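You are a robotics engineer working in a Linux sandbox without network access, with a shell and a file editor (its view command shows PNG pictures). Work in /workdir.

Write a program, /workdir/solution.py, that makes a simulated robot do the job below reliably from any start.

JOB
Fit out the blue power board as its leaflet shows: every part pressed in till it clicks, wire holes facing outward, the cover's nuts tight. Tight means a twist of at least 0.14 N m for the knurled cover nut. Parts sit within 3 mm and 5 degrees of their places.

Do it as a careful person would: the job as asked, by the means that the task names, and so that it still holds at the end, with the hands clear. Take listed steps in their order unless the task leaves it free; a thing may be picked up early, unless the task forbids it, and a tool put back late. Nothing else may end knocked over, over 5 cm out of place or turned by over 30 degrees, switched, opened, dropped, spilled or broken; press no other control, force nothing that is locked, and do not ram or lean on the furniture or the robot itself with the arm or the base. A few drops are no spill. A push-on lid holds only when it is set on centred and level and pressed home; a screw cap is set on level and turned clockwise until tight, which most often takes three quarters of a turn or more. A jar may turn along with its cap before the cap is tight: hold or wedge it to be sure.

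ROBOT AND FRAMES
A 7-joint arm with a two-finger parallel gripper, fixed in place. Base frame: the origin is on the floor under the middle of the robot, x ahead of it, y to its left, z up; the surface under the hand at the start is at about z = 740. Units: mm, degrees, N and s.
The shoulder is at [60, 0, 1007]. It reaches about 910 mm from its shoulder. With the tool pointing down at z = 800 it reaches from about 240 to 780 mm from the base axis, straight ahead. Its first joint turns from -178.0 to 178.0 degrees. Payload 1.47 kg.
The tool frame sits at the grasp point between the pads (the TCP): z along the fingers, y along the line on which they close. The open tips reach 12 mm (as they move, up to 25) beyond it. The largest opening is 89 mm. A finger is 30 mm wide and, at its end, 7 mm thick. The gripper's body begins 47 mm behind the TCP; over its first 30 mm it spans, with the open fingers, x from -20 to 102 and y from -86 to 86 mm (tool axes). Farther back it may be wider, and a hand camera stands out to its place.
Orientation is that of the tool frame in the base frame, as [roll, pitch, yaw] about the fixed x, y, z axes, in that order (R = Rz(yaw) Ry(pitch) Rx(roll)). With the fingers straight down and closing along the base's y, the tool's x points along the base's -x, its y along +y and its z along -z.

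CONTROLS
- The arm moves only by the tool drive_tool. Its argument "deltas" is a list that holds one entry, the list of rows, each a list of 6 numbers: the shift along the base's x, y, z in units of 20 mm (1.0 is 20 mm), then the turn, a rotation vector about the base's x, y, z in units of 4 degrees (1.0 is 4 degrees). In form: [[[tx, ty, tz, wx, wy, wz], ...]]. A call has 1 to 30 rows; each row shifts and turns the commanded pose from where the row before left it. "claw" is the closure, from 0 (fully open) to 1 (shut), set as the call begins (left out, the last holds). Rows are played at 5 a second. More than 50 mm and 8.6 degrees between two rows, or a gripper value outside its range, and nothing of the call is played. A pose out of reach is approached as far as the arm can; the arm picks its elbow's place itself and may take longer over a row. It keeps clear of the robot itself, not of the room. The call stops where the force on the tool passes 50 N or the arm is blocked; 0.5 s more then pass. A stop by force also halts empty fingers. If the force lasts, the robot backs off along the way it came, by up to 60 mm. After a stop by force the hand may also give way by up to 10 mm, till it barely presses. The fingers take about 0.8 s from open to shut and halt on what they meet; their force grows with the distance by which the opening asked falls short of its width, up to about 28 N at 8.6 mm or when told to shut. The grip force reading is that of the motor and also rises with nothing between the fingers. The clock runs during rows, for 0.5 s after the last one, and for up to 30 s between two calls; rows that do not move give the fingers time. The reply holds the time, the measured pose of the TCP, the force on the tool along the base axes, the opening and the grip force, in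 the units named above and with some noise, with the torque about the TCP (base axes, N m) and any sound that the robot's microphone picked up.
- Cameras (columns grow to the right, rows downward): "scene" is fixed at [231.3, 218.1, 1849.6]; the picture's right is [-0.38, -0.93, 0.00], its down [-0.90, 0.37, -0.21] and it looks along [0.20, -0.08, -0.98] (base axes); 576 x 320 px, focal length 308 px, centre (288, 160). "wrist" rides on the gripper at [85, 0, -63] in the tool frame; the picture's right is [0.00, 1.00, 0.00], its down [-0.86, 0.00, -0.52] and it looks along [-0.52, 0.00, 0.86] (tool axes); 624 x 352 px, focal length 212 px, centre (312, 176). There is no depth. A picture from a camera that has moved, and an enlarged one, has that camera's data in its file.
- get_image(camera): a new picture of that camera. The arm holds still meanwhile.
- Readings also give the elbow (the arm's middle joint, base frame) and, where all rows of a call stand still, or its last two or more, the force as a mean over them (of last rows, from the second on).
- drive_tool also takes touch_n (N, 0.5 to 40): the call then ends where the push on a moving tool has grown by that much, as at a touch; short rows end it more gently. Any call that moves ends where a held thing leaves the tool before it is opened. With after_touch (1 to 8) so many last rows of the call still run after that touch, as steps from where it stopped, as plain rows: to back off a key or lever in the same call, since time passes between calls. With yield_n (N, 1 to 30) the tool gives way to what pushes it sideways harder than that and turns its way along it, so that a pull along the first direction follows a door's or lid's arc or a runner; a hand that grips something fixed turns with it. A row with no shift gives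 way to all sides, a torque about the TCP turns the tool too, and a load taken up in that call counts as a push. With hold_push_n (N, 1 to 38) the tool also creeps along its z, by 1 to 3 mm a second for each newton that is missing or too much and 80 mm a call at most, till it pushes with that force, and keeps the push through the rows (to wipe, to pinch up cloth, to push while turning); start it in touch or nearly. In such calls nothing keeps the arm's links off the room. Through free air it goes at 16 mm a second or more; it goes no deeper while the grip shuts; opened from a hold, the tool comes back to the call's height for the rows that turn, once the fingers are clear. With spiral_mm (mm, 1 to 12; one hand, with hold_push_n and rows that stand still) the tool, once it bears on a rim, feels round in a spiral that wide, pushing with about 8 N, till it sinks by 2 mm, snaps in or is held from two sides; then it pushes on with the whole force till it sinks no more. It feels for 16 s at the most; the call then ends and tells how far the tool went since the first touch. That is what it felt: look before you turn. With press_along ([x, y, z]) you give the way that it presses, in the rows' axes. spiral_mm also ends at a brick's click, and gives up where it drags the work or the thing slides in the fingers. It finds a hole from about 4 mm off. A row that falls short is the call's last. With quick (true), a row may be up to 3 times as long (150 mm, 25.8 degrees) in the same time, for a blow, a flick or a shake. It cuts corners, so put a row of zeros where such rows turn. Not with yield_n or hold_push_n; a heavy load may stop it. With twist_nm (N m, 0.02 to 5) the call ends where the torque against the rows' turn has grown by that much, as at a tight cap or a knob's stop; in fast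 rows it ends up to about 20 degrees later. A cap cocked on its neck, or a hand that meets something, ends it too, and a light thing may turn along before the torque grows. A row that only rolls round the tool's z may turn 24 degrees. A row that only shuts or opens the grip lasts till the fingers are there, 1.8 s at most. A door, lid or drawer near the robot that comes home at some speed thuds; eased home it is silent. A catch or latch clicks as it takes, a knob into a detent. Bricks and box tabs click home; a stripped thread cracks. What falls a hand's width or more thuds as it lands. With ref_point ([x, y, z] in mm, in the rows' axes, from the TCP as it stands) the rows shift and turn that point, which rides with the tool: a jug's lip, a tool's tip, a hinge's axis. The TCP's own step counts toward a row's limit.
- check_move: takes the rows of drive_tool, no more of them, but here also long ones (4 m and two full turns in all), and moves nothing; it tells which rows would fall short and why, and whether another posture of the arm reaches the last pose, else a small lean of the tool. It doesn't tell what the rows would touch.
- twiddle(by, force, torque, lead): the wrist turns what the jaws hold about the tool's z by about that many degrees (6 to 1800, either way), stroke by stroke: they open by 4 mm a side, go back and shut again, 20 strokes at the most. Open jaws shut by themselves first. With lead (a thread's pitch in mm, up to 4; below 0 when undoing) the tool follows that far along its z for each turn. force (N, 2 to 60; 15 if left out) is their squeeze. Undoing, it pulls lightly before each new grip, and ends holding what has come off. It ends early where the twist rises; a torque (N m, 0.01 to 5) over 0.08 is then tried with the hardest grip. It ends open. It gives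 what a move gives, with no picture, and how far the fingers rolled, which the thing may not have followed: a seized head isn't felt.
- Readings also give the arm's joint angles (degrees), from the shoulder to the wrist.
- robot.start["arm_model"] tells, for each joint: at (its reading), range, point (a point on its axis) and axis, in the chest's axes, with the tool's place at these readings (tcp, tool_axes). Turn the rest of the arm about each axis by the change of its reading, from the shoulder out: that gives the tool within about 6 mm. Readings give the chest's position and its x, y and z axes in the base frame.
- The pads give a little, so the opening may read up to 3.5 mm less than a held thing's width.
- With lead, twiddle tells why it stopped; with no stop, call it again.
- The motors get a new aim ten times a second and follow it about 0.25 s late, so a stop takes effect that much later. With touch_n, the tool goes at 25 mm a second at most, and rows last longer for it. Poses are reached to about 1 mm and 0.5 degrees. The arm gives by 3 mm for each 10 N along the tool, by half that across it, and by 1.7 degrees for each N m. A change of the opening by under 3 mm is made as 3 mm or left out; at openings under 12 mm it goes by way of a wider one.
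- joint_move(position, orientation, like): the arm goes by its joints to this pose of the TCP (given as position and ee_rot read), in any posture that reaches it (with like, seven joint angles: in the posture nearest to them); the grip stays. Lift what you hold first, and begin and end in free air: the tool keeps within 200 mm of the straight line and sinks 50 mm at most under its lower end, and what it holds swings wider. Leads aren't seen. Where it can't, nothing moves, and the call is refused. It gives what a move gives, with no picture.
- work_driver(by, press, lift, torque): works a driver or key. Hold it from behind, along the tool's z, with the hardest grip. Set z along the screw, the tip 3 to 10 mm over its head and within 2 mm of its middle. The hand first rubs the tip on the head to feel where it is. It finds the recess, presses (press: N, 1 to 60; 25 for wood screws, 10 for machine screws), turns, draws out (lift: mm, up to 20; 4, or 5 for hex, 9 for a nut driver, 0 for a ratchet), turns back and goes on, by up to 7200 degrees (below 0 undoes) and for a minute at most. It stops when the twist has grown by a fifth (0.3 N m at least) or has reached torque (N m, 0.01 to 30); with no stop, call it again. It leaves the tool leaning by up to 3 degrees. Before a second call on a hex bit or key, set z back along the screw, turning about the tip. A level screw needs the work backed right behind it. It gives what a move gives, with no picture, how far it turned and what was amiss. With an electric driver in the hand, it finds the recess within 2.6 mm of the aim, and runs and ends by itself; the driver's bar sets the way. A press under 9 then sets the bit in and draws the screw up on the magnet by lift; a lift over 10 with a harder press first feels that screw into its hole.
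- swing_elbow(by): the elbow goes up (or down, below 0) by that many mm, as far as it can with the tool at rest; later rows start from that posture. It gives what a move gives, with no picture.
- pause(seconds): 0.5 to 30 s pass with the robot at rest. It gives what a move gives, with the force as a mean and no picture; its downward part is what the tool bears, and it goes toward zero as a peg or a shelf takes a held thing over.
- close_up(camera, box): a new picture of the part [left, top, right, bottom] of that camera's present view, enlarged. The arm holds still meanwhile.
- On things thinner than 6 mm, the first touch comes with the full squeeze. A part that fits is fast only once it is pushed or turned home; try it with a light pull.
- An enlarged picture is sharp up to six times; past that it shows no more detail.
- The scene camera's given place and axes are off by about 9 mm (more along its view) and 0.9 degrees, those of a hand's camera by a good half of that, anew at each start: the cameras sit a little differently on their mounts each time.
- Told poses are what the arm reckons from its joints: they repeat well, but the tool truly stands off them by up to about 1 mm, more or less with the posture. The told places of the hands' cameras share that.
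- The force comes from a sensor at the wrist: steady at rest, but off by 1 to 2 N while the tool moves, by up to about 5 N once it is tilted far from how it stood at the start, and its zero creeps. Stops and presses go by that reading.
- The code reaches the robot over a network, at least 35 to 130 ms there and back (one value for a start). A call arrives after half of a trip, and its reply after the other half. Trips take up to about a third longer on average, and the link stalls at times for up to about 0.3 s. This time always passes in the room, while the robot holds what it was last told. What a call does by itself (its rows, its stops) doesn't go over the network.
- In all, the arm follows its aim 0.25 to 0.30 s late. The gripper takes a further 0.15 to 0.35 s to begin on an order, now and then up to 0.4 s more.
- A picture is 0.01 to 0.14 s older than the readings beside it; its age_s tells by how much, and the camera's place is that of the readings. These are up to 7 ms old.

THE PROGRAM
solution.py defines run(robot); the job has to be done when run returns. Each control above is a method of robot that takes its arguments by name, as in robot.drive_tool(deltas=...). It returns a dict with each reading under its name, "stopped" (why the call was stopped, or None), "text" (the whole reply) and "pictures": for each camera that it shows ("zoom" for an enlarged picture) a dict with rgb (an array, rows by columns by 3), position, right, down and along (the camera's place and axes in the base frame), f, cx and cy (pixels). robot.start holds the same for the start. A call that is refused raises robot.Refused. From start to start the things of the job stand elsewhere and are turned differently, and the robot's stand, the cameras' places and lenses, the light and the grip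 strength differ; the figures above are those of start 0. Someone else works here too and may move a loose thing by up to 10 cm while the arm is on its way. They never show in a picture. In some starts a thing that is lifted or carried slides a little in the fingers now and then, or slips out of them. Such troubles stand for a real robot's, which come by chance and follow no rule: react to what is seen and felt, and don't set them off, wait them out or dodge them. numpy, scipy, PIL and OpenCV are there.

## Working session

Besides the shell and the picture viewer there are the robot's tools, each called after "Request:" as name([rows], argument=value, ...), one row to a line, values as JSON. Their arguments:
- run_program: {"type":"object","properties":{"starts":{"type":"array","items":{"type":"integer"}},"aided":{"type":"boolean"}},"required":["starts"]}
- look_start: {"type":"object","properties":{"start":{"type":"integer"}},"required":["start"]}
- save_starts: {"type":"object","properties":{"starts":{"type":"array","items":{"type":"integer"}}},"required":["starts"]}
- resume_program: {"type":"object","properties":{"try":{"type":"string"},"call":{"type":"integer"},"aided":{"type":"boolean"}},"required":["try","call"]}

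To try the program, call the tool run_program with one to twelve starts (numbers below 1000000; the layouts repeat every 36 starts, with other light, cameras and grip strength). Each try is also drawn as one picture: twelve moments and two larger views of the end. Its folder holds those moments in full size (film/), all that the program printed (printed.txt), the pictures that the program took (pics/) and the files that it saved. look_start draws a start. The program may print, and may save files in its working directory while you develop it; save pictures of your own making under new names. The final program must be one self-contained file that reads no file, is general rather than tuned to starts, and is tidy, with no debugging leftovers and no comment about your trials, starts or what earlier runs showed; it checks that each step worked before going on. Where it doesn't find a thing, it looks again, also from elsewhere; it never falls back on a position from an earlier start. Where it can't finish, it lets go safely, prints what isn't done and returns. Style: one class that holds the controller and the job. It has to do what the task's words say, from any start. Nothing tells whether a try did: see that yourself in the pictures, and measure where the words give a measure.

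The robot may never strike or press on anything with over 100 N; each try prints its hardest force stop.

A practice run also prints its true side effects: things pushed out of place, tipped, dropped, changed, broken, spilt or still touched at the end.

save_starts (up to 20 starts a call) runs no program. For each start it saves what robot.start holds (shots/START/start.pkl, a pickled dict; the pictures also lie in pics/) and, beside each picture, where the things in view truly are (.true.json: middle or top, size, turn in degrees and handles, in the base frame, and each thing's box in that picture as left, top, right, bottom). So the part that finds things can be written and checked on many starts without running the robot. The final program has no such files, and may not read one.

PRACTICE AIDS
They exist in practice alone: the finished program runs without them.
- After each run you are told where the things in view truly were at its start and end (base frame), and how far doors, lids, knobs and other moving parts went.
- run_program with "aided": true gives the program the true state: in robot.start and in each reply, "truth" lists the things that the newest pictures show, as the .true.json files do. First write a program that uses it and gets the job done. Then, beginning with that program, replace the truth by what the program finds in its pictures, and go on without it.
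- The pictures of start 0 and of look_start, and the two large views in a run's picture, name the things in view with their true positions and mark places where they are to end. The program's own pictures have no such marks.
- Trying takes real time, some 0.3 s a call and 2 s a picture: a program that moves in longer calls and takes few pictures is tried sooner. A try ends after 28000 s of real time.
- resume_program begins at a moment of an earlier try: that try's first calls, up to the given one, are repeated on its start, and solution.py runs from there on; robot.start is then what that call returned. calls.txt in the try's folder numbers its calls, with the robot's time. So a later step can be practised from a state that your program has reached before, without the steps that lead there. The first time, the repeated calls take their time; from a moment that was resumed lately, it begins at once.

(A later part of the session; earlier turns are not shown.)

```bash
cd /workdir; sed -n 1,360p dev/src/m_control.py
```

```text
# ---------------------------------------------------------------- the robot at work

CRUISE = 75    # how high above the table the hand travels
TIGHT = 0.2    # the twist that the nuts are given, in N m
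ROUNDS = 30    # how often a part is gone for


class Trouble(Exception):
    """A step didn't work out; it may be tried again."""


class BoardFitter:
    """The controller and the job."""

    def __init__(self, robot):
        self.robot = robot
        self.arm = arm_record(robot.start)
        self.hold, self.zero, self.clicks = None, np.zeros(3), 0
        self.note(robot.start)
        self.lens = robot.start["pictures"]["wrist"]
        self.mount = self.told = inverse(self.tool) @ camera_pose(self.lens)
        self.mount_quality, self.levelled, self.cast, self.first_views = 0.0, 0, None, []
        self.fixtures = [Record(name=name, shape=shape, colour=None, frame=None) for name, shape in
                         (("board", BOARD), ("small tray", SMALL_TRAY), ("relay tray", RELAY_TRAY))]
        self.board, self.steps = self.fixtures[0], job_parts()
        self.parts = [part for step in self.steps for part in step]
        self.foreign, self.stale = np.zeros((EXTENT / 4).astype(int), np.float32), True
        self.board_doubted = False

    def things(self, *absent):
        """The known things on the table."""
        return [thing for thing in self.fixtures + self.parts
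                if thing.frame is not None and not any(thing is other for other in absent)]

    def scene(self, *absent):
        """What the planners need to know."""
        return Record(arm=self.arm, joints=self.joints, fixtures=self.fixtures,
                      terrain=make_terrain(self.things(*absent), self.foreign))

    # ------------------------------------------------------------ moving

    def note(self, reply):
        self.reply = reply
        self.tool = pose(reply["position"], Rotation.from_euler("xyz", reply["ee_rot"], degrees=True).as_matrix())
        self.joints = np.array(reply["joint angles"], float)
        self.opening = float(reply["grip_width"])
        self.force = np.array(reply.get("mean force", reply["wrist_force"]), float) - self.zero
        self.clicks += "heard: snap" in reply.get("text", "")
        if self.hold and self.opening < max(1.5, self.hold.width - 8):
            self.hold, self.stale = None, True
            raise Trouble("it slipped out of the fingers")
        return reply

    def play(self, rows, **options):
        """Plays rows given in mm and degrees."""
        rows = np.array(rows, float).reshape(-1, 6) / (20, 20, 20, 4, 4, 4)
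        return self.note(self.robot.drive_tool(deltas=[rows.tolist()], **options))

    def line(self, target, pace=30.0, rest=0, **options):
        """Goes straight to a pose, by pace mm a row at most; tells whether it got through."""
        way = np.r_[target[:3, 3] - self.tool[:3, 3], turn_vector(target[:3, :3] @ self.tool[:3, :3].T)]
        count = int(max(1, np.ceil(length(way[:3]) / pace), np.ceil(length(way[3:]) / 7)))
        rows = [way / count] * count + [np.zeros(6)] * rest
        for first in range(0, len(rows), 30):
            if self.play(rows[first:first + 30], **options)["stopped"]:
                return False
        return True

    def shift(self, way, pace=30.0, **options):
        return self.line(shifted(self.tool, way), pace, **options)

    def settle(self, target, within=0.35, tries=4):
        """Makes up for what the arm falls short of a pose close by."""
        for _ in range(tries):
            off, turned = gap(self.tool, target)
            if off < within and turned < 0.5:
                break
            self.line(target, 10)

    def grip(self, opening):
        if abs(opening - self.opening) > 1.5:
            self.play(np.zeros((4, 6)), claw=float(np.clip(1 - opening / WIDEST, 0, 1)))

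    def let_go(self, play):
        """Opens the jaws by so much; the part that they held is then where they had it."""
        hold, self.hold = self.hold, None
        hold.part.frame, hold.part.failed = self.tool @ hold.frame, []
        self.grip(max(hold.width + play, 13))

    def touch(self, target, force, pace=2.0):
        """Goes from free air toward a pose; if it meets something, it eases off till it hardly presses
        and says so."""
        self.zero = self.zero + self.force
        if self.line(target, pace, touch_n=force):
            return False
        self.play(np.zeros((3, 6)))
        self.play([np.r_[0, 0, 0.3 * max(0, self.force[2]) + 0.4, 0, 0, 0], np.zeros(6), np.zeros(6)])
        return True

    def push(self, height, rim, limit, rocking=False):
        """Presses down in steps till a click, the limit of force, or until height() says that it is down;
        above the height rim it presses gently. It gives way to the sides, but takes back the arm's own
        drift under the load. It either rocks a part that sticks, or stops where one slides off."""
        first, sent, clicks, rocked = self.tool[:3, 3], np.zeros(3), self.clicks, 0
        for _ in range(32):
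            rocked += rocking and self.force[2] > 18.5
            astray = first + turn(Z * 100 * rocked)[:, 0] * min(0.6 * rocked, 1.6) - self.tool[:3, 3]
            aside = 0.2 * self.force * (self.force[2] > 2) + (0.9 if rocking else 0.4) * astray * (self.force[2] > 4)
            step = np.r_[aside[:2], -1.9 * (self.force[2] < limit)]
            self.play([np.r_[step, 0, 0, 0], np.zeros(6), np.zeros(6)])
            sent += step
            slid = self.force[2] > 11 and length((self.tool[:3, 3] - first)[:2]) > 2.4
            spent = rocked > 8 if rocking else slid or self.force[2] > (limit if height() < rim else min(limit, 13))
            if self.clicks > clicks or height() < -2.5 or spent:
                break
        self.play([np.r_[0.9 * (self.tool[:3, 3] - first - sent), 0, 0, 0], np.zeros(6), np.zeros(6)])

    def swing(self, target, joints):
        """Goes to a pose by the joints; where that is refused, along the same curve in rows."""
        angles = Rotation.from_matrix(target[:3, :3]).as_euler("xyz", degrees=True)
        try:
            self.note(self.robot.joint_move(position=target[:3, 3].tolist(), orientation=angles.tolist(),
                                            like=joints.tolist()))
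        except self.robot.Refused:
            count = int(np.abs(joints - self.joints).max() / 2) + 3
            curve = forward(self.arm, np.linspace(self.joints, joints, count))[0]
            curve[0], curve[-1] = self.tool, target
            rows = np.c_[np.diff(curve[:, :3, 3], axis=0),
                         turn_vector(curve[1:, :3, :3] @ np.swapaxes(curve[:-1, :3, :3], 1, 2))]
            for first in range(0, len(rows), 30):
                if self.play(rows[first:first + 30])["stopped"]:
                    break
        if self.reply["stopped"] or gap(self.tool, target)[0] > 25:
            self.stale = True
            raise Trouble("the arm was stopped on its way")

    def load(self):
        """The corners of what the hand holds, in the tool's frame."""
        return carry(self.hold.frame, self.hold.part.shape.corners) if self.hold else np.zeros((0, 3))

    def rise(self, scene):
        """Takes the hand up and out into the open."""
        for stop in way_out(scene, self.tool, self.opening, self.load(), CRUISE):
            if gap(self.tool, stop)[0] > 4:
                self.line(stop)

    def travel(self, target):
        """Goes to a pose over everything that is in the way, and comes down to it with care."""
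        scene = self.scene()
        if self.hold:
            self.hold.carried = True
        self.rise(scene)
        scene.joints = self.joints
        above, outside = way_out(scene, target, self.opening, self.load(), CRUISE)
        route = route_to(scene, outside, self.opening, self.load())
        for joints in route:
            self.swing(outside if joints is route[-1] else forward(self.arm, joints[None])[0][0], joints)
        if gap(outside, above)[0] > 1:
            self.line(above)
        if gap(above, target)[0] > 1:
            self.come_down(target)

    def come_down(self, target):
        if not self.line(target, 5, touch_n=7):
            self.stale = True
            raise Trouble("the hand met something on its way down")

    # ------------------------------------------------------------ seeing

    def picture(self, point=None, zoom=1.0):
        """A view of the hand camera, enlarged about a point."""
        if zoom <= 1:
            picture = self.robot.get_image(camera="wrist")["pictures"]["wrist"]
        else:
            size = np.array(self.lens["rgb"].shape[1::-1])
            local = carry(inverse(self.tool @ self.mount), point)
            middle = local[:2] / local[2] * self.lens["f"] + (self.lens["cx"], self.lens["cy"])
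            span = np.round(size / zoom)
            corner = np.clip(np.round(middle - span / 2), 0, size - span)
            box = [int(value) for value in (*corner, *(corner + span))]
            picture = self.robot.close_up(camera="wrist", box=box)["pictures"]["zoom"]
        return make_view(picture, self.opening, self.tool, self.mount)

    def look(self, point, radius, *absent):
        """A view of what lies within radius of a point, with the known things marked in it."""
        depth = carry(inverse(self.tool @ self.mount), point)[2]
        view = self.picture(point, min(6, self.lens["cy"] * depth / self.lens["f"] / radius))
        return add_backdrop(add_colours(view, *self.cast), self.things(*absent))

    def look_around(self, point, size, radius, distance, *absent):
        """Views of a thing of about this size from three sides."""
        self.rise(self.scene())
        self.grip(WIDEST)
        views = []
        for tool in viewpoints(self.scene(*absent), self.mount, point, size, distance, 3):
            self.travel(tool)
            views.append(self.look(point, radius, *absent))
        if not views:
            raise Trouble("there is no place to look from")
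        return views

    def calibrate(self, tool):
        """Finds the camera's true place on the hand, from how it sees the fingers."""
        self.travel(tool)
        views = []
        for opening in (16, 50, WIDEST):
            self.grip(opening)
            views.append(self.picture(carry(self.tool, Z * 10), 2.2 if opening > 60 else 3.5))
        mount, quality = fit_mount(views, self.told)
        if quality > self.mount_quality:
            self.mount, self.mount_quality = mount, quality

    def survey(self, aside=0):
        """Looks over the whole table, and finds the board, the trays, the parts and what else is there."""
        if self.cast is None:
            self.calibrate(pose((520, 0, TABLE + 160), DOWN))
        self.rise(self.scene())
        self.grip(WIDEST)
        views = []
        for eye, point, yaw in survey_stations(aside):
            self.travel(viewing_pose(self.mount, eye, point, yaw))
            views.append(self.picture(point, 2))
        self.cast = self.cast or colour_cast(views)
        shifted_fixtures = self.find_fixtures([add_colours(view, *self.cast) for view in views])
        self.find_parts(views, [] if aside else self.first_views)
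        again = not self.first_views and self.mount_quality < 0.92
        self.first_views = self.first_views or views
        if again:
            spot = free_spots(self.scene())[0][0]
            self.calibrate(pose(spot + turn(Z * bearing_of(spot)) @ (85, 0, 105), hand_down(bearing_of(spot))))
        for fixture in shifted_fixtures:
            self.measure_fixture(fixture)
        if again and gap(views[0].camera, views[0].tool @ self.mount)[1] > 0.3:
            for view in views:
                view.camera = view.tool @ self.mount
            self.find_parts(views, [])
        self.stale = False

    def find_fixtures(self, views):
        """Finds the board and the trays; returns those that aren't where they were."""
        filled, news = mosaic(views, lambda view: ~view.bare, 4, TABLE + 6)[0][..., 0], []
        for fixture in self.fixtures:
            frame = find_fixture(views, filled, 4, fixture.shape)
            if frame is not None and (fixture.frame is None or not same_place(fixture, frame)):
                self.put_fixture(fixture, frame)
                news.append(fixture)
        if self.board.frame is None:
            raise Trouble("the board isn't to be seen")
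        return news

    def put_fixture(self, fixture, frame):
        fixture.frame = frame
        for part in self.parts:
            if part.fitted:
                part.frame = self.board.frame @ part.seat

    def measure_fixture(self, fixture):
        """The exact pose of the board or a tray, and which way round it lies."""
        views = self.look_around(fixture.frame[:3, 3] + Z * 25, 30, 125, 260, fixture)
        fits = [fit_fixture(views, fixture.shape, fixture.frame @ flat_pose(0, 0, 0, yaw)) for yaw in (0, 180)]
        frame, share = max(fits, key=lambda fit: fit[1])
        if share < 0.3:
            self.stale = True
            raise Trouble(f"the {fixture.name} isn't where it was seen")
        self.put_fixture(fixture, flat_pose(*frame[:2, 3], TABLE, yaw_of(frame)))

    def check_fixtures(self, views, point, reach):
        """Brings the poses of the board and the trays near a point up to date; they may have been nudged."""
        for fixture in self.fixtures:
            if fixture.frame is not None and over(fixture, point, reach):
                frame = match_nearby([add_backdrop(view, self.things(fixture)) for view in views], fixture)
                if frame is None:
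                    self.measure_fixture(fixture)
                else:
                    self.put_fixture(fixture, frame)

    def find_parts(self, views, older):
        """Keeps the loose parts that are where they were, and looks for the others, first where the
        views differ from older ones; without those, it doubts all that have a missing part's colour.
        Then it maps what else is there."""
        def mark_known():
            for view in views:
                add_backdrop(view, [thing for thing in self.things() if thing.shape is not COVER or thing.fitted])

        loose = [part for part in self.parts if not part.fitted and part.shape is not COVER]
        muddled = {part.colour for part in loose if part.frame is None and not older}
        last = [None if part.colour in muddled else part.frame for part in loose]
        for part in loose:
            part.frame = None
        mark_known()
        for part, frame in zip(loose, last):
            if frame is not None and still_there(views, part, frame):
                part.frame = frame
        mark_known()
        heights = carve(views)
        big, fence = bulky(heights), out_of_bounds(strangers(heights, self.things()))
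        usual, flat = big | footprint([self.board], 0), np.zeros(big.shape)
        passes = [(signs_of, 0.85, usual, flat), (signs_of, 0.33, usual, flat), (signs_of, 0.33, big, flat),
                  (signs_of, 0.3, ndimage.binary_erosion(big, iterations=5), flat)]
        for view, old in zip(views, older):
            add_changes(view, old)
        if older:
            passes.insert(0, (new_signs_of, 0.2, flat > 0, self.scene().terrain.wide))
        for signs, least, shunned, ground in passes:
            missing = [part for part in loose if part.frame is None]
            if missing:
                known = [part for part in self.parts if part.frame is not None]
                take_stock(views, missing, known, signs, least, shunned | fence, ground)
                mark_known()
        for part in self.parts:
            if part.shape is COVER and not part.fitted:
                part.frame = find_cover(views)
            if part.frame is None:
                part.refuted = []
        self.foreign = strangers(carve(views), self.things())

    def lose(self, part, why):
        """Gives up what was known of a part's place."""
        part.refuted.append(carry(part.frame, part.shape.middle))
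        part.frame, self.stale = None, True
        raise Trouble(why)

    def inspect(self, part):
        """Finds a loose part's exact pose from close by, and makes sure that it is the right one."""
        shape = part.shape
        for _ in range(2):
            middle = carry(part.frame, shape.middle)
            if shape is COVER:
                views = self.look_around(middle, 20, 115, 240, part)
                found = match_cover(views, part.frame)
            else:
                views = self.look_around(middle, shape.radius, shape.radius + 22, 185, part)
                self.check_fixtures(views, middle, shape.radius + 6)
                found = match_closely([add_backdrop(view, self.things(part)) for view in views], part, middle)
            if found is None:
                self.lose(part, "it isn't where it was seen")
            part.frame = found.frame
            if length(carry(found.frame, shape.middle) - middle) < 17:
                break
        if shape is not COVER:
            twin, found = true_identity(views, part, found, [other for other in self.parts if not other.fitted])
            if twin is not part:
                elsewhere, twin.frame = twin.frame, found.frame
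                if elsewhere is None or any(within(twin.shape, elsewhere, place, 5) for place in part.refuted):
                    self.lose(part, f"that is the {twin.name}")
                part.refuted.append(carry(found.frame, shape.middle))
                part.frame = elsewhere
                raise Trouble(f"that is the {twin.name}")
        middle, lowest = carry(found.frame, shape.middle), carry(found.frame, shape.corners)[:, 2].min() - TABLE
        near = length(table_grid(4, 0)[..., :2] - middle[:2]) < shape.radius + 25
        if lowest > 8 and not footprint(self.things(part), 0)[cells(near, middle)]:
            self.foreign[near & (self.foreign < 40)] = lowest
        part.frame = on_support(shape, found.frame, self.scene(part).terrain)
        sunk = part.frame[2, 3] - found.frame[2, 3]
        if abs(lowest) < 1.8 and sunk < 2 and shape is not COVER:
            self.level_camera(sunk)

    def level_camera(self, sunk):
        """Corrects the camera's place, so that on the whole things are seen neither in nor over the table."""
        self.levelled += 1
```

```bash
cd /workdir; sed -n 361,720p dev/src/m_control.py
```

```text
        self.mount = shifted(self.mount, -Z * sunk / (self.levelled + 2))

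    def see_hold(self, *views):
        """Finds how the held part sits in the fingers; it may have slid."""
        hold, down = self.hold, -self.tool[2, :3]
        downs = [hold.down, hold.down + down, down] if hold.carried else []
        hold.down, hold.carried = down, False
        frame, hold.share = match_held(views, hold.part.shape, hold.frame, downs)
        if hold.share > 0.22:
            hold.frame = frame
        for view in views:
            view.screens.append((view.tool @ hold.frame, hold.part.shape.boxes))

    def look_at_hold(self):
        shape, frame = self.hold.part.shape, self.tool @ self.hold.frame
        if shape is COVER:
            self.see_hold(*[self.look(carry(frame, (x, 0, 10)), 22) for x in (-87, 87)])
        else:
            self.see_hold(self.look(carry(frame, shape.middle), shape.radius + 8))

    def see_board(self, *views):
        """The board's pose as the arm meets it in this posture."""
        frame, share = match_board(views, self.board.frame)
        self.board_doubted = share < 0.27 or gap(frame, self.board.frame)[0] > 2.5
        if share < 0.27:
            raise Trouble("the board isn't where it was")
        return frame

    # ------------------------------------------------------------ handling

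    def pick(self, part, grasp):
        """Takes a part, after a last look at it, and lifts it."""
        part.shoves = min(part.shoves, 1)
        self.grip(grasp.opening)
        self.travel(shifted(grasp.tool, grasp.up * 40))
        middle = carry(part.frame, part.shape.middle)
        change = last_change(self.look(middle, part.shape.radius + 12, part), part)
        if change is None:
            part.failed.append(grasp.tool)
            raise Trouble("it doesn't look as it did")
        target, part.frame = change @ grasp.tool, change @ part.frame
        self.line(shifted(target, grasp.up * 24), 8, touch_n=6)
        self.settle(shifted(target, grasp.up * 24))
        room = hand_room(self.scene(part).terrain, grasp.tool, (grasp.width, grasp.opening))
        if self.touch(shifted(target, grasp.up * (-2.4 if room < 1.2 else 0)), 2.5):
            error = self.tool[2, 3] - 0.4 - (target[2, 3] - room)
            target = shifted(target, Z * error * (abs(error) < 1.5 and room < 1.2))
            if target[2, 3] - self.tool[2, 3] > 0.5:
                self.shift(Z * (target[2, 3] - self.tool[2, 3] - 0.2))
        else:
            self.line(target, 4)
        if (self.tool[:3, 3] - target[:3, 3]) @ grasp.up < 2.5:
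            self.grip(0)
        if not grasp.width - (3.1 if grasp.width > 8 else 2.7) < self.opening < max(grasp.span + 1, grasp.width + 2.1):
            part.failed.append(grasp.tool)
            self.grip(grasp.opening)
            self.shift(grasp.up * 40)
            raise Trouble("the jaws didn't get it")
        squared = self.opening < grasp.width + 0.3 * (grasp.span - grasp.width)
        frame = inverse(self.tool) @ (target @ grasp.held if squared else part.frame)
        body = part.shape.body.mean(0)
        frame[1, 3] += (carry(grasp.held, body) - carry(frame, body))[1]
        self.hold, part.frame = Record(part=part, frame=frame, width=self.opening, carried=False), None
        self.shift(grasp.up * 10, 5)
        self.shift(grasp.up * 35, 18)
        self.look_at_hold()

    def shove(self, part, plan):
        """Shoves a part over what it lies on."""
        part.shoves += 1
        self.grip(WIDEST)
        self.travel(shifted(plan.tool, Z * 16))
        self.settle(shifted(plan.tool, Z * 16))
        if not self.touch(shifted(plan.tool, Z * -1.5), 2.5):
            self.play(np.zeros((3, 6)))
            if self.force[2] > 0.5:
                self.shift(Z * (0.5 + 0.3 * self.force[2]))
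        first = self.tool
        self.shift(plan.stroke, 2.5, touch_n=3.5)
        short = length(plan.stroke) - gap(first, self.tool)[0]
        self.shift(unit(plan.stroke) * -1.5)
        self.shift(Z * 35, 12)
        part.frame, part.failed = shifted(part.frame, unit(plan.way) * max(0, length(plan.way) - short)), []

    def put_down(self):
        """Sets the held part down, as near to upright as this hold allows."""
        hold, scene = self.hold, self.scene()
        shape = hold.part.shape
        ways = sorted(resting_ways(shape, hold.frame[None], hold.width), key=lambda way: way[2][0] + 20 * ~way[3][0])
        for purpose, up in [way[:2] for way in ways] + [(FETCH, -hold.frame[2, :3])]:
            frame = place_for(scene, shape, hold.frame, hold.width, up)
            if frame is not None:
                break
        else:
            raise Trouble("there is no room to put it down")
        hold.part.aims.append(purpose)
        self.travel(shifted(frame, Z * 22) @ inverse(hold.frame))
        self.look_at_hold()
        target = frame @ inverse(hold.frame)
        self.line(shifted(target, Z * 12), 5)
        self.settle(shifted(target, Z * 12))
        self.touch(shifted(target, Z * -1.5), 1.5, 1.5)
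        self.let_go(10)
        self.shift(Z * 35, 12)

    def hover(self, seat, height):
        """Brings the held part over its seat, and returns the seat as the camera sees it from there."""
        hold, on_board = self.hold, inverse(self.board.frame) @ seat
        hold.seat = seat
        self.travel(shifted(seat, Z * (height + 45)) @ inverse(hold.frame))
        wide = self.look(seat[:3, 3], 105, self.board)
        wide.screens.append((self.tool @ hold.frame, hold.part.shape.boxes))
        seat = self.see_board(wide) @ on_board
        self.come_down(shifted(seat, Z * height) @ inverse(hold.frame))
        if hold.part.shape is COVER:
            self.look_at_hold()
            near = self.look(seat[:3, 3], 95, self.board)
            near.screens.append((self.tool @ hold.frame, COVER.boxes))
        else:
            near = self.look(seat[:3, 3] + Z * (height - 3), 38, self.board)
            self.see_hold(near)
        self.check_hold()
        return sharpen_board([near, wide], seat @ inverse(on_board)) @ on_board

    def check_hold(self):
        """Makes sure that the held part, which may have slid or turned, can still be fitted."""
        hold, shape = self.hold, self.hold.part.shape
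        tool = shifted(hold.seat, Z * max(shape.caught + 1.5, 6)) @ inverse(hold.frame)
        if not upright(shape, hold.frame) or hand_room(self.scene().terrain, tool, (hold.width,)) < 0:
            raise Trouble("it has shifted in the fingers")
        if hold.share < 0.42 and shape is not COVER and hold.part.doubts < 2:
            hold.part.doubts += 1
            raise Trouble("it isn't clear how it sits in the fingers")

    def lower_onto(self, seat, clear, rim, deep, limit):
        """Lowers the held part from a clear height to its seat, and feels about for the way in till it
        clicks or gets below the height deep. Above the height rim it is pressed gently."""
        def height():
            return (self.tool @ self.hold.frame)[2, 3] - seat[2, 3]

        tries = [(0, 0, 0), (1.8, 0, 0), (-1.8, 0, 0), (0, 1.6, 0), (0, -1.6, 0), (3.4, 0, 0), (-3.4, 0, 0)]
        if self.hold.part.shape is BUZZER:
            tries[1:1] = [(0, 0, 14), (0, 0, -14)]
        ways, clicks = unit(self.tool[:3, :2].T * (1, 1, 0)), self.clicks
        for aside, across, yaw in tries:
            start = shifted(seat @ flat_pose(0, 0, clear, yaw), (aside, across) @ ways) @ inverse(self.hold.frame)
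            self.line(start, 3)
            self.settle(start, 0.4, 3)
            self.touch(shifted(start, Z * -(clear + 1)), 2.5)
            if self.clicks == clicks:
                self.push(height, rim, limit)
            if self.clicks > clicks or height() < deep:
                return
            self.shift(Z * (clear + 1 - height()), 4)
            self.look_at_hold()
            self.check_hold()
        self.board_doubted = True
        raise Trouble("it doesn't go in")

    def seated_pose(self, part, seat):
        """A part's pose against its seat, seen from where the hand is, or None if it isn't there."""
        view = self.look(carry(seat, part.shape.body.mean(0)), part.shape.radius + 10, part)
        return match_seated(view, part.shape, seat)

    def press_in(self, part, seat):
        """Presses the held part into its socket, and tells whether it clicked."""
        shape = part.shape
        seat = self.hover(seat, shape.pins + 9)
        clicks = self.clicks
        self.lower_onto(seat, shape.pins + 3.5, shape.pins - 0.6, shape.caught + 1, 21)
        self.let_go(6)
        self.shift(Z * (shape.body[1, 2] + 18), 12)
        return self.clicks > clicks

    def press_home(self, part, seat):
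        """Gives a part that stands in its socket the last push, with the shut fingertips."""
        shape, scene = part.shape, self.scene(part)
        top = carry(part.frame, Z * shape.body[1, 2])
        yaws = yaw_of(seat) + np.arange(0, 360, 90) + 90 * (part.colour == "green")
        tools = pose(np.r_[top[:2], seat[2, 3] + shape.body[1, 2] + tip_of(0)], [hand_down(yaw) for yaw in yaws])
        costs = np.array([0, 1, 0, 1]) + 9 * (hand_room(scene.terrain, tools, (0,)) < 0)
        home = tools[cheapest(scene.arm, scene.terrain, scene.joints, tools, costs) or 0]
        above = shifted(home, Z * (part.frame[2, 3] - seat[2, 3] + 4))
        self.grip(0)
        self.travel(shifted(above, Z * 12))
        self.line(above, 6)
        self.settle(above)
        clicks = self.clicks
        self.touch(home, 2.5)
        if self.clicks == clicks:
            self.push(lambda: self.tool[2, 3] - home[2, 3], 99, 36, True)
        left = self.tool[2, 3] - home[2, 3]
        self.shift(Z * 25, 12)
        if self.clicks == clicks:
            self.grip(45)
            off = self.seated_pose(part, seat)
            if off is None or off[2, 3] > 0.9 or abs(left) > 1.5:
                raise Trouble("it hasn't clicked home")

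    def put_on_cover(self, part, seat):
        """Lowers the held cover over the studs."""
        seat = self.hover(seat, STUD_TOP - COVER_REST - 7)
        self.lower_onto(seat, STUD_TOP - COVER_REST - 10, 1.8, 1.8, 5)
        self.let_go(8)
        self.shift(Z * 35, 12)

    def screw_on(self, part, seat):
        """Slips the held nut onto its stud and tightens it."""
        seat = self.hover(seat, STUD_TOP - seat[2, 3] + TABLE + 7)
        self.lower_onto(seat, STUD_TOP - COVER_REST - 15 + 2.5, 9, 9, 7)
        self.let_go(9)
        self.tighten(part, seat)

    def tighten(self, part, seat):
        """Turns the nut between the open jaws till the twist has twice risen to what is asked."""
        start, tight = pose(seat[:3, 3] + Z * (5 + tip_of(22)), hand_down(yaw_of(self.tool))), 0
        for _ in range(9):
            self.line(start, 3)
            self.settle(start, 0.3)
            stopped = self.note(self.robot.twiddle(by=1440, force=15, torque=TIGHT, lead=0.8))["stopped"]
            tight = tight + 1 if "rose to the torque" in (stopped or "") else 0
            if tight == 2:
                break
        self.shift(Z * 35, 12)
        off = self.seated_pose(part, seat)
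        if tight < 2 or off is None or off[2, 3] > 4:
            raise Trouble("it isn't tight on the cover")

    def finish(self, part):
        """Takes up the work on a part that is already in its socket or on a stud; tells whether it was."""
        for other in (other for other in self.parts if other is part or other.shape is part.shape is NUT):
            for seat in seats_of(other, self.board):
                off, turned = (inverse(seat) @ part.frame)[:3, 3], gap(seat, part.frame)[1]
                if part.shape.pins and length(off[:2]) < 2.5 and off[2] < part.shape.pins - 0.4 and turned < 12:
                    self.press_home(part, seat)
                    return True
                if part.shape is NUT and length(off[:2]) < 4.5 and off[2] < 11:
                    if other.fitted:
                        self.lose(part, f"that is the {other.name}")
                    part.seat, other.seat = other.seat, part.seat
                    seat = shifted(seat, np.r_[part.frame[:2, 3] - seat[:2, 3], 0])
                    self.grip(36)
                    self.travel(pose(seat[:3, 3] + Z * (9 + tip_of(22)), hand_down(bearing_of(seat[:3, 3]))))
                    self.tighten(part, seat)
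                    return True
        return False

    # ------------------------------------------------------------ the job

    def make_room(self, part):
        """Moves aside a loose neighbour that keeps the jaws from a part; tells whether there is one."""
        loose = [other for other in self.parts if other is not part and other.frame is not None and not other.fitted]
        for other in sorted(loose, key=lambda other: gap(other.frame, part.frame)[0])[:3]:
            grasp = gap(other.frame, part.frame)[0] < 130 and choose_grasp(self.scene(part, other), part)
            if grasp and grasp.risk < RISKY:
                self.inspect(other)
                grasp = choose_grasp(self.scene(other), other, False)
                if grasp:
                    self.pick(other, grasp)
                    self.put_down()
                    return True
        return False

    def take(self, part, to_fit):
        """Picks a part up or, if it lies awkwardly, makes that easier. Tells whether it is held."""
        scene = self.scene(part)
        grasp = choose_grasp(scene, part, to_fit)
        if grasp is None or grasp.risk > RISKY:
            plan = part.shoves < 2 and part.shape is not COVER and choose_shove(scene, part, 3)
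            if not plan and (grasp is None or len(part.failed) > 1):
                if self.make_room(part):
                    return False
                plan = part.shape is not COVER and choose_shove(scene, part, -12)
            if plan:
                self.shove(part, plan)
                return False
        if grasp is None:
            self.foreign = trimmed(self.foreign, part.frame[:3, 3])
            raise Trouble("the jaws can't get at it")
        self.pick(part, grasp)
        return True

    def advance(self, part):
        """Takes a part and fits it or, if it doesn't lie right for that, sets it down better.
        Tells whether it is fitted."""
        for aside in (0, 9, -9):
            if self.stale or part.frame is None:
                self.survey(aside)
        if part.frame is None:
            part.rounds += ROUNDS // 2
            raise Trouble("it isn't to be seen")
        if self.board_doubted:
            self.measure_fixture(self.board)
            self.board_doubted = False
        self.inspect(part)
        if self.finish(part):
            return True
        to_fit = part.shape is not BUZZER or leaning(part.frame) or part.rounds > 5
        if not self.take(part, to_fit):
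            return False
        seat = seat_for(self.scene(), part, self.hold.frame, self.hold.width, 0.9) if to_fit else None
        if seat is None:
            self.put_down()
            return False
        if part.shape.pins:
            return self.press_in(part, seat)
        (self.put_on_cover if part.shape is COVER else self.screw_on)(part, seat)
        return True

    def free_hand(self):
        """Puts down whatever the hand holds, and takes the hand up."""
        for _ in range(3):
            try:
                self.rise(self.scene())
                if self.hold:
                    self.put_down()
                    self.rise(self.scene())
                return
            except (Trouble, self.robot.Refused) as trouble:
                print(f"While freeing the hand: {trouble}")

    def fit(self, part):
        """Goes for a part till it is fitted or has had its rounds."""
        while not part.fitted and part.rounds < ROUNDS:
            part.rounds += 1
            try:
                if self.advance(part):
                    part.fitted, part.frame = True, self.board.frame @ part.seat
            except (Trouble, self.robot.Refused) as trouble:
                print(f"{part.name}: {trouble}")
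                self.free_hand()

    def do_step(self, parts):
        """Fits the parts of one of the leaflet's steps, and tells whether all of them are in."""
        # The leaning hand needs the next socket empty, and its wrist is freer facing away from the base.
        inward = parts[0].shape is FUSE and self.board.frame[:2, 0] @ unit(self.board.frame[:2, 3]) < -0.5
        for part in parts[::-1] if inward else parts:
            self.fit(part)
        return all(part.fitted for part in parts)

    def fit_out(self):
        """Works through the leaflet's steps in their order."""
        for aside in (0, 9, -9):
            try:
                if self.stale:
                    self.survey(aside)
            except (Trouble, self.robot.Refused) as trouble:
                print(f"While looking over the table: {trouble}")
        for parts in self.steps:
            if self.board.frame is None or not self.do_step(parts):
                break
        self.free_hand()
        left = [part.name for part in self.parts if not part.fitted]
        print("Not fitted: " + ", ".join(left) if left else "The board is fitted out.")


def run(robot):
    BoardFitter(robot).fit_out()
```

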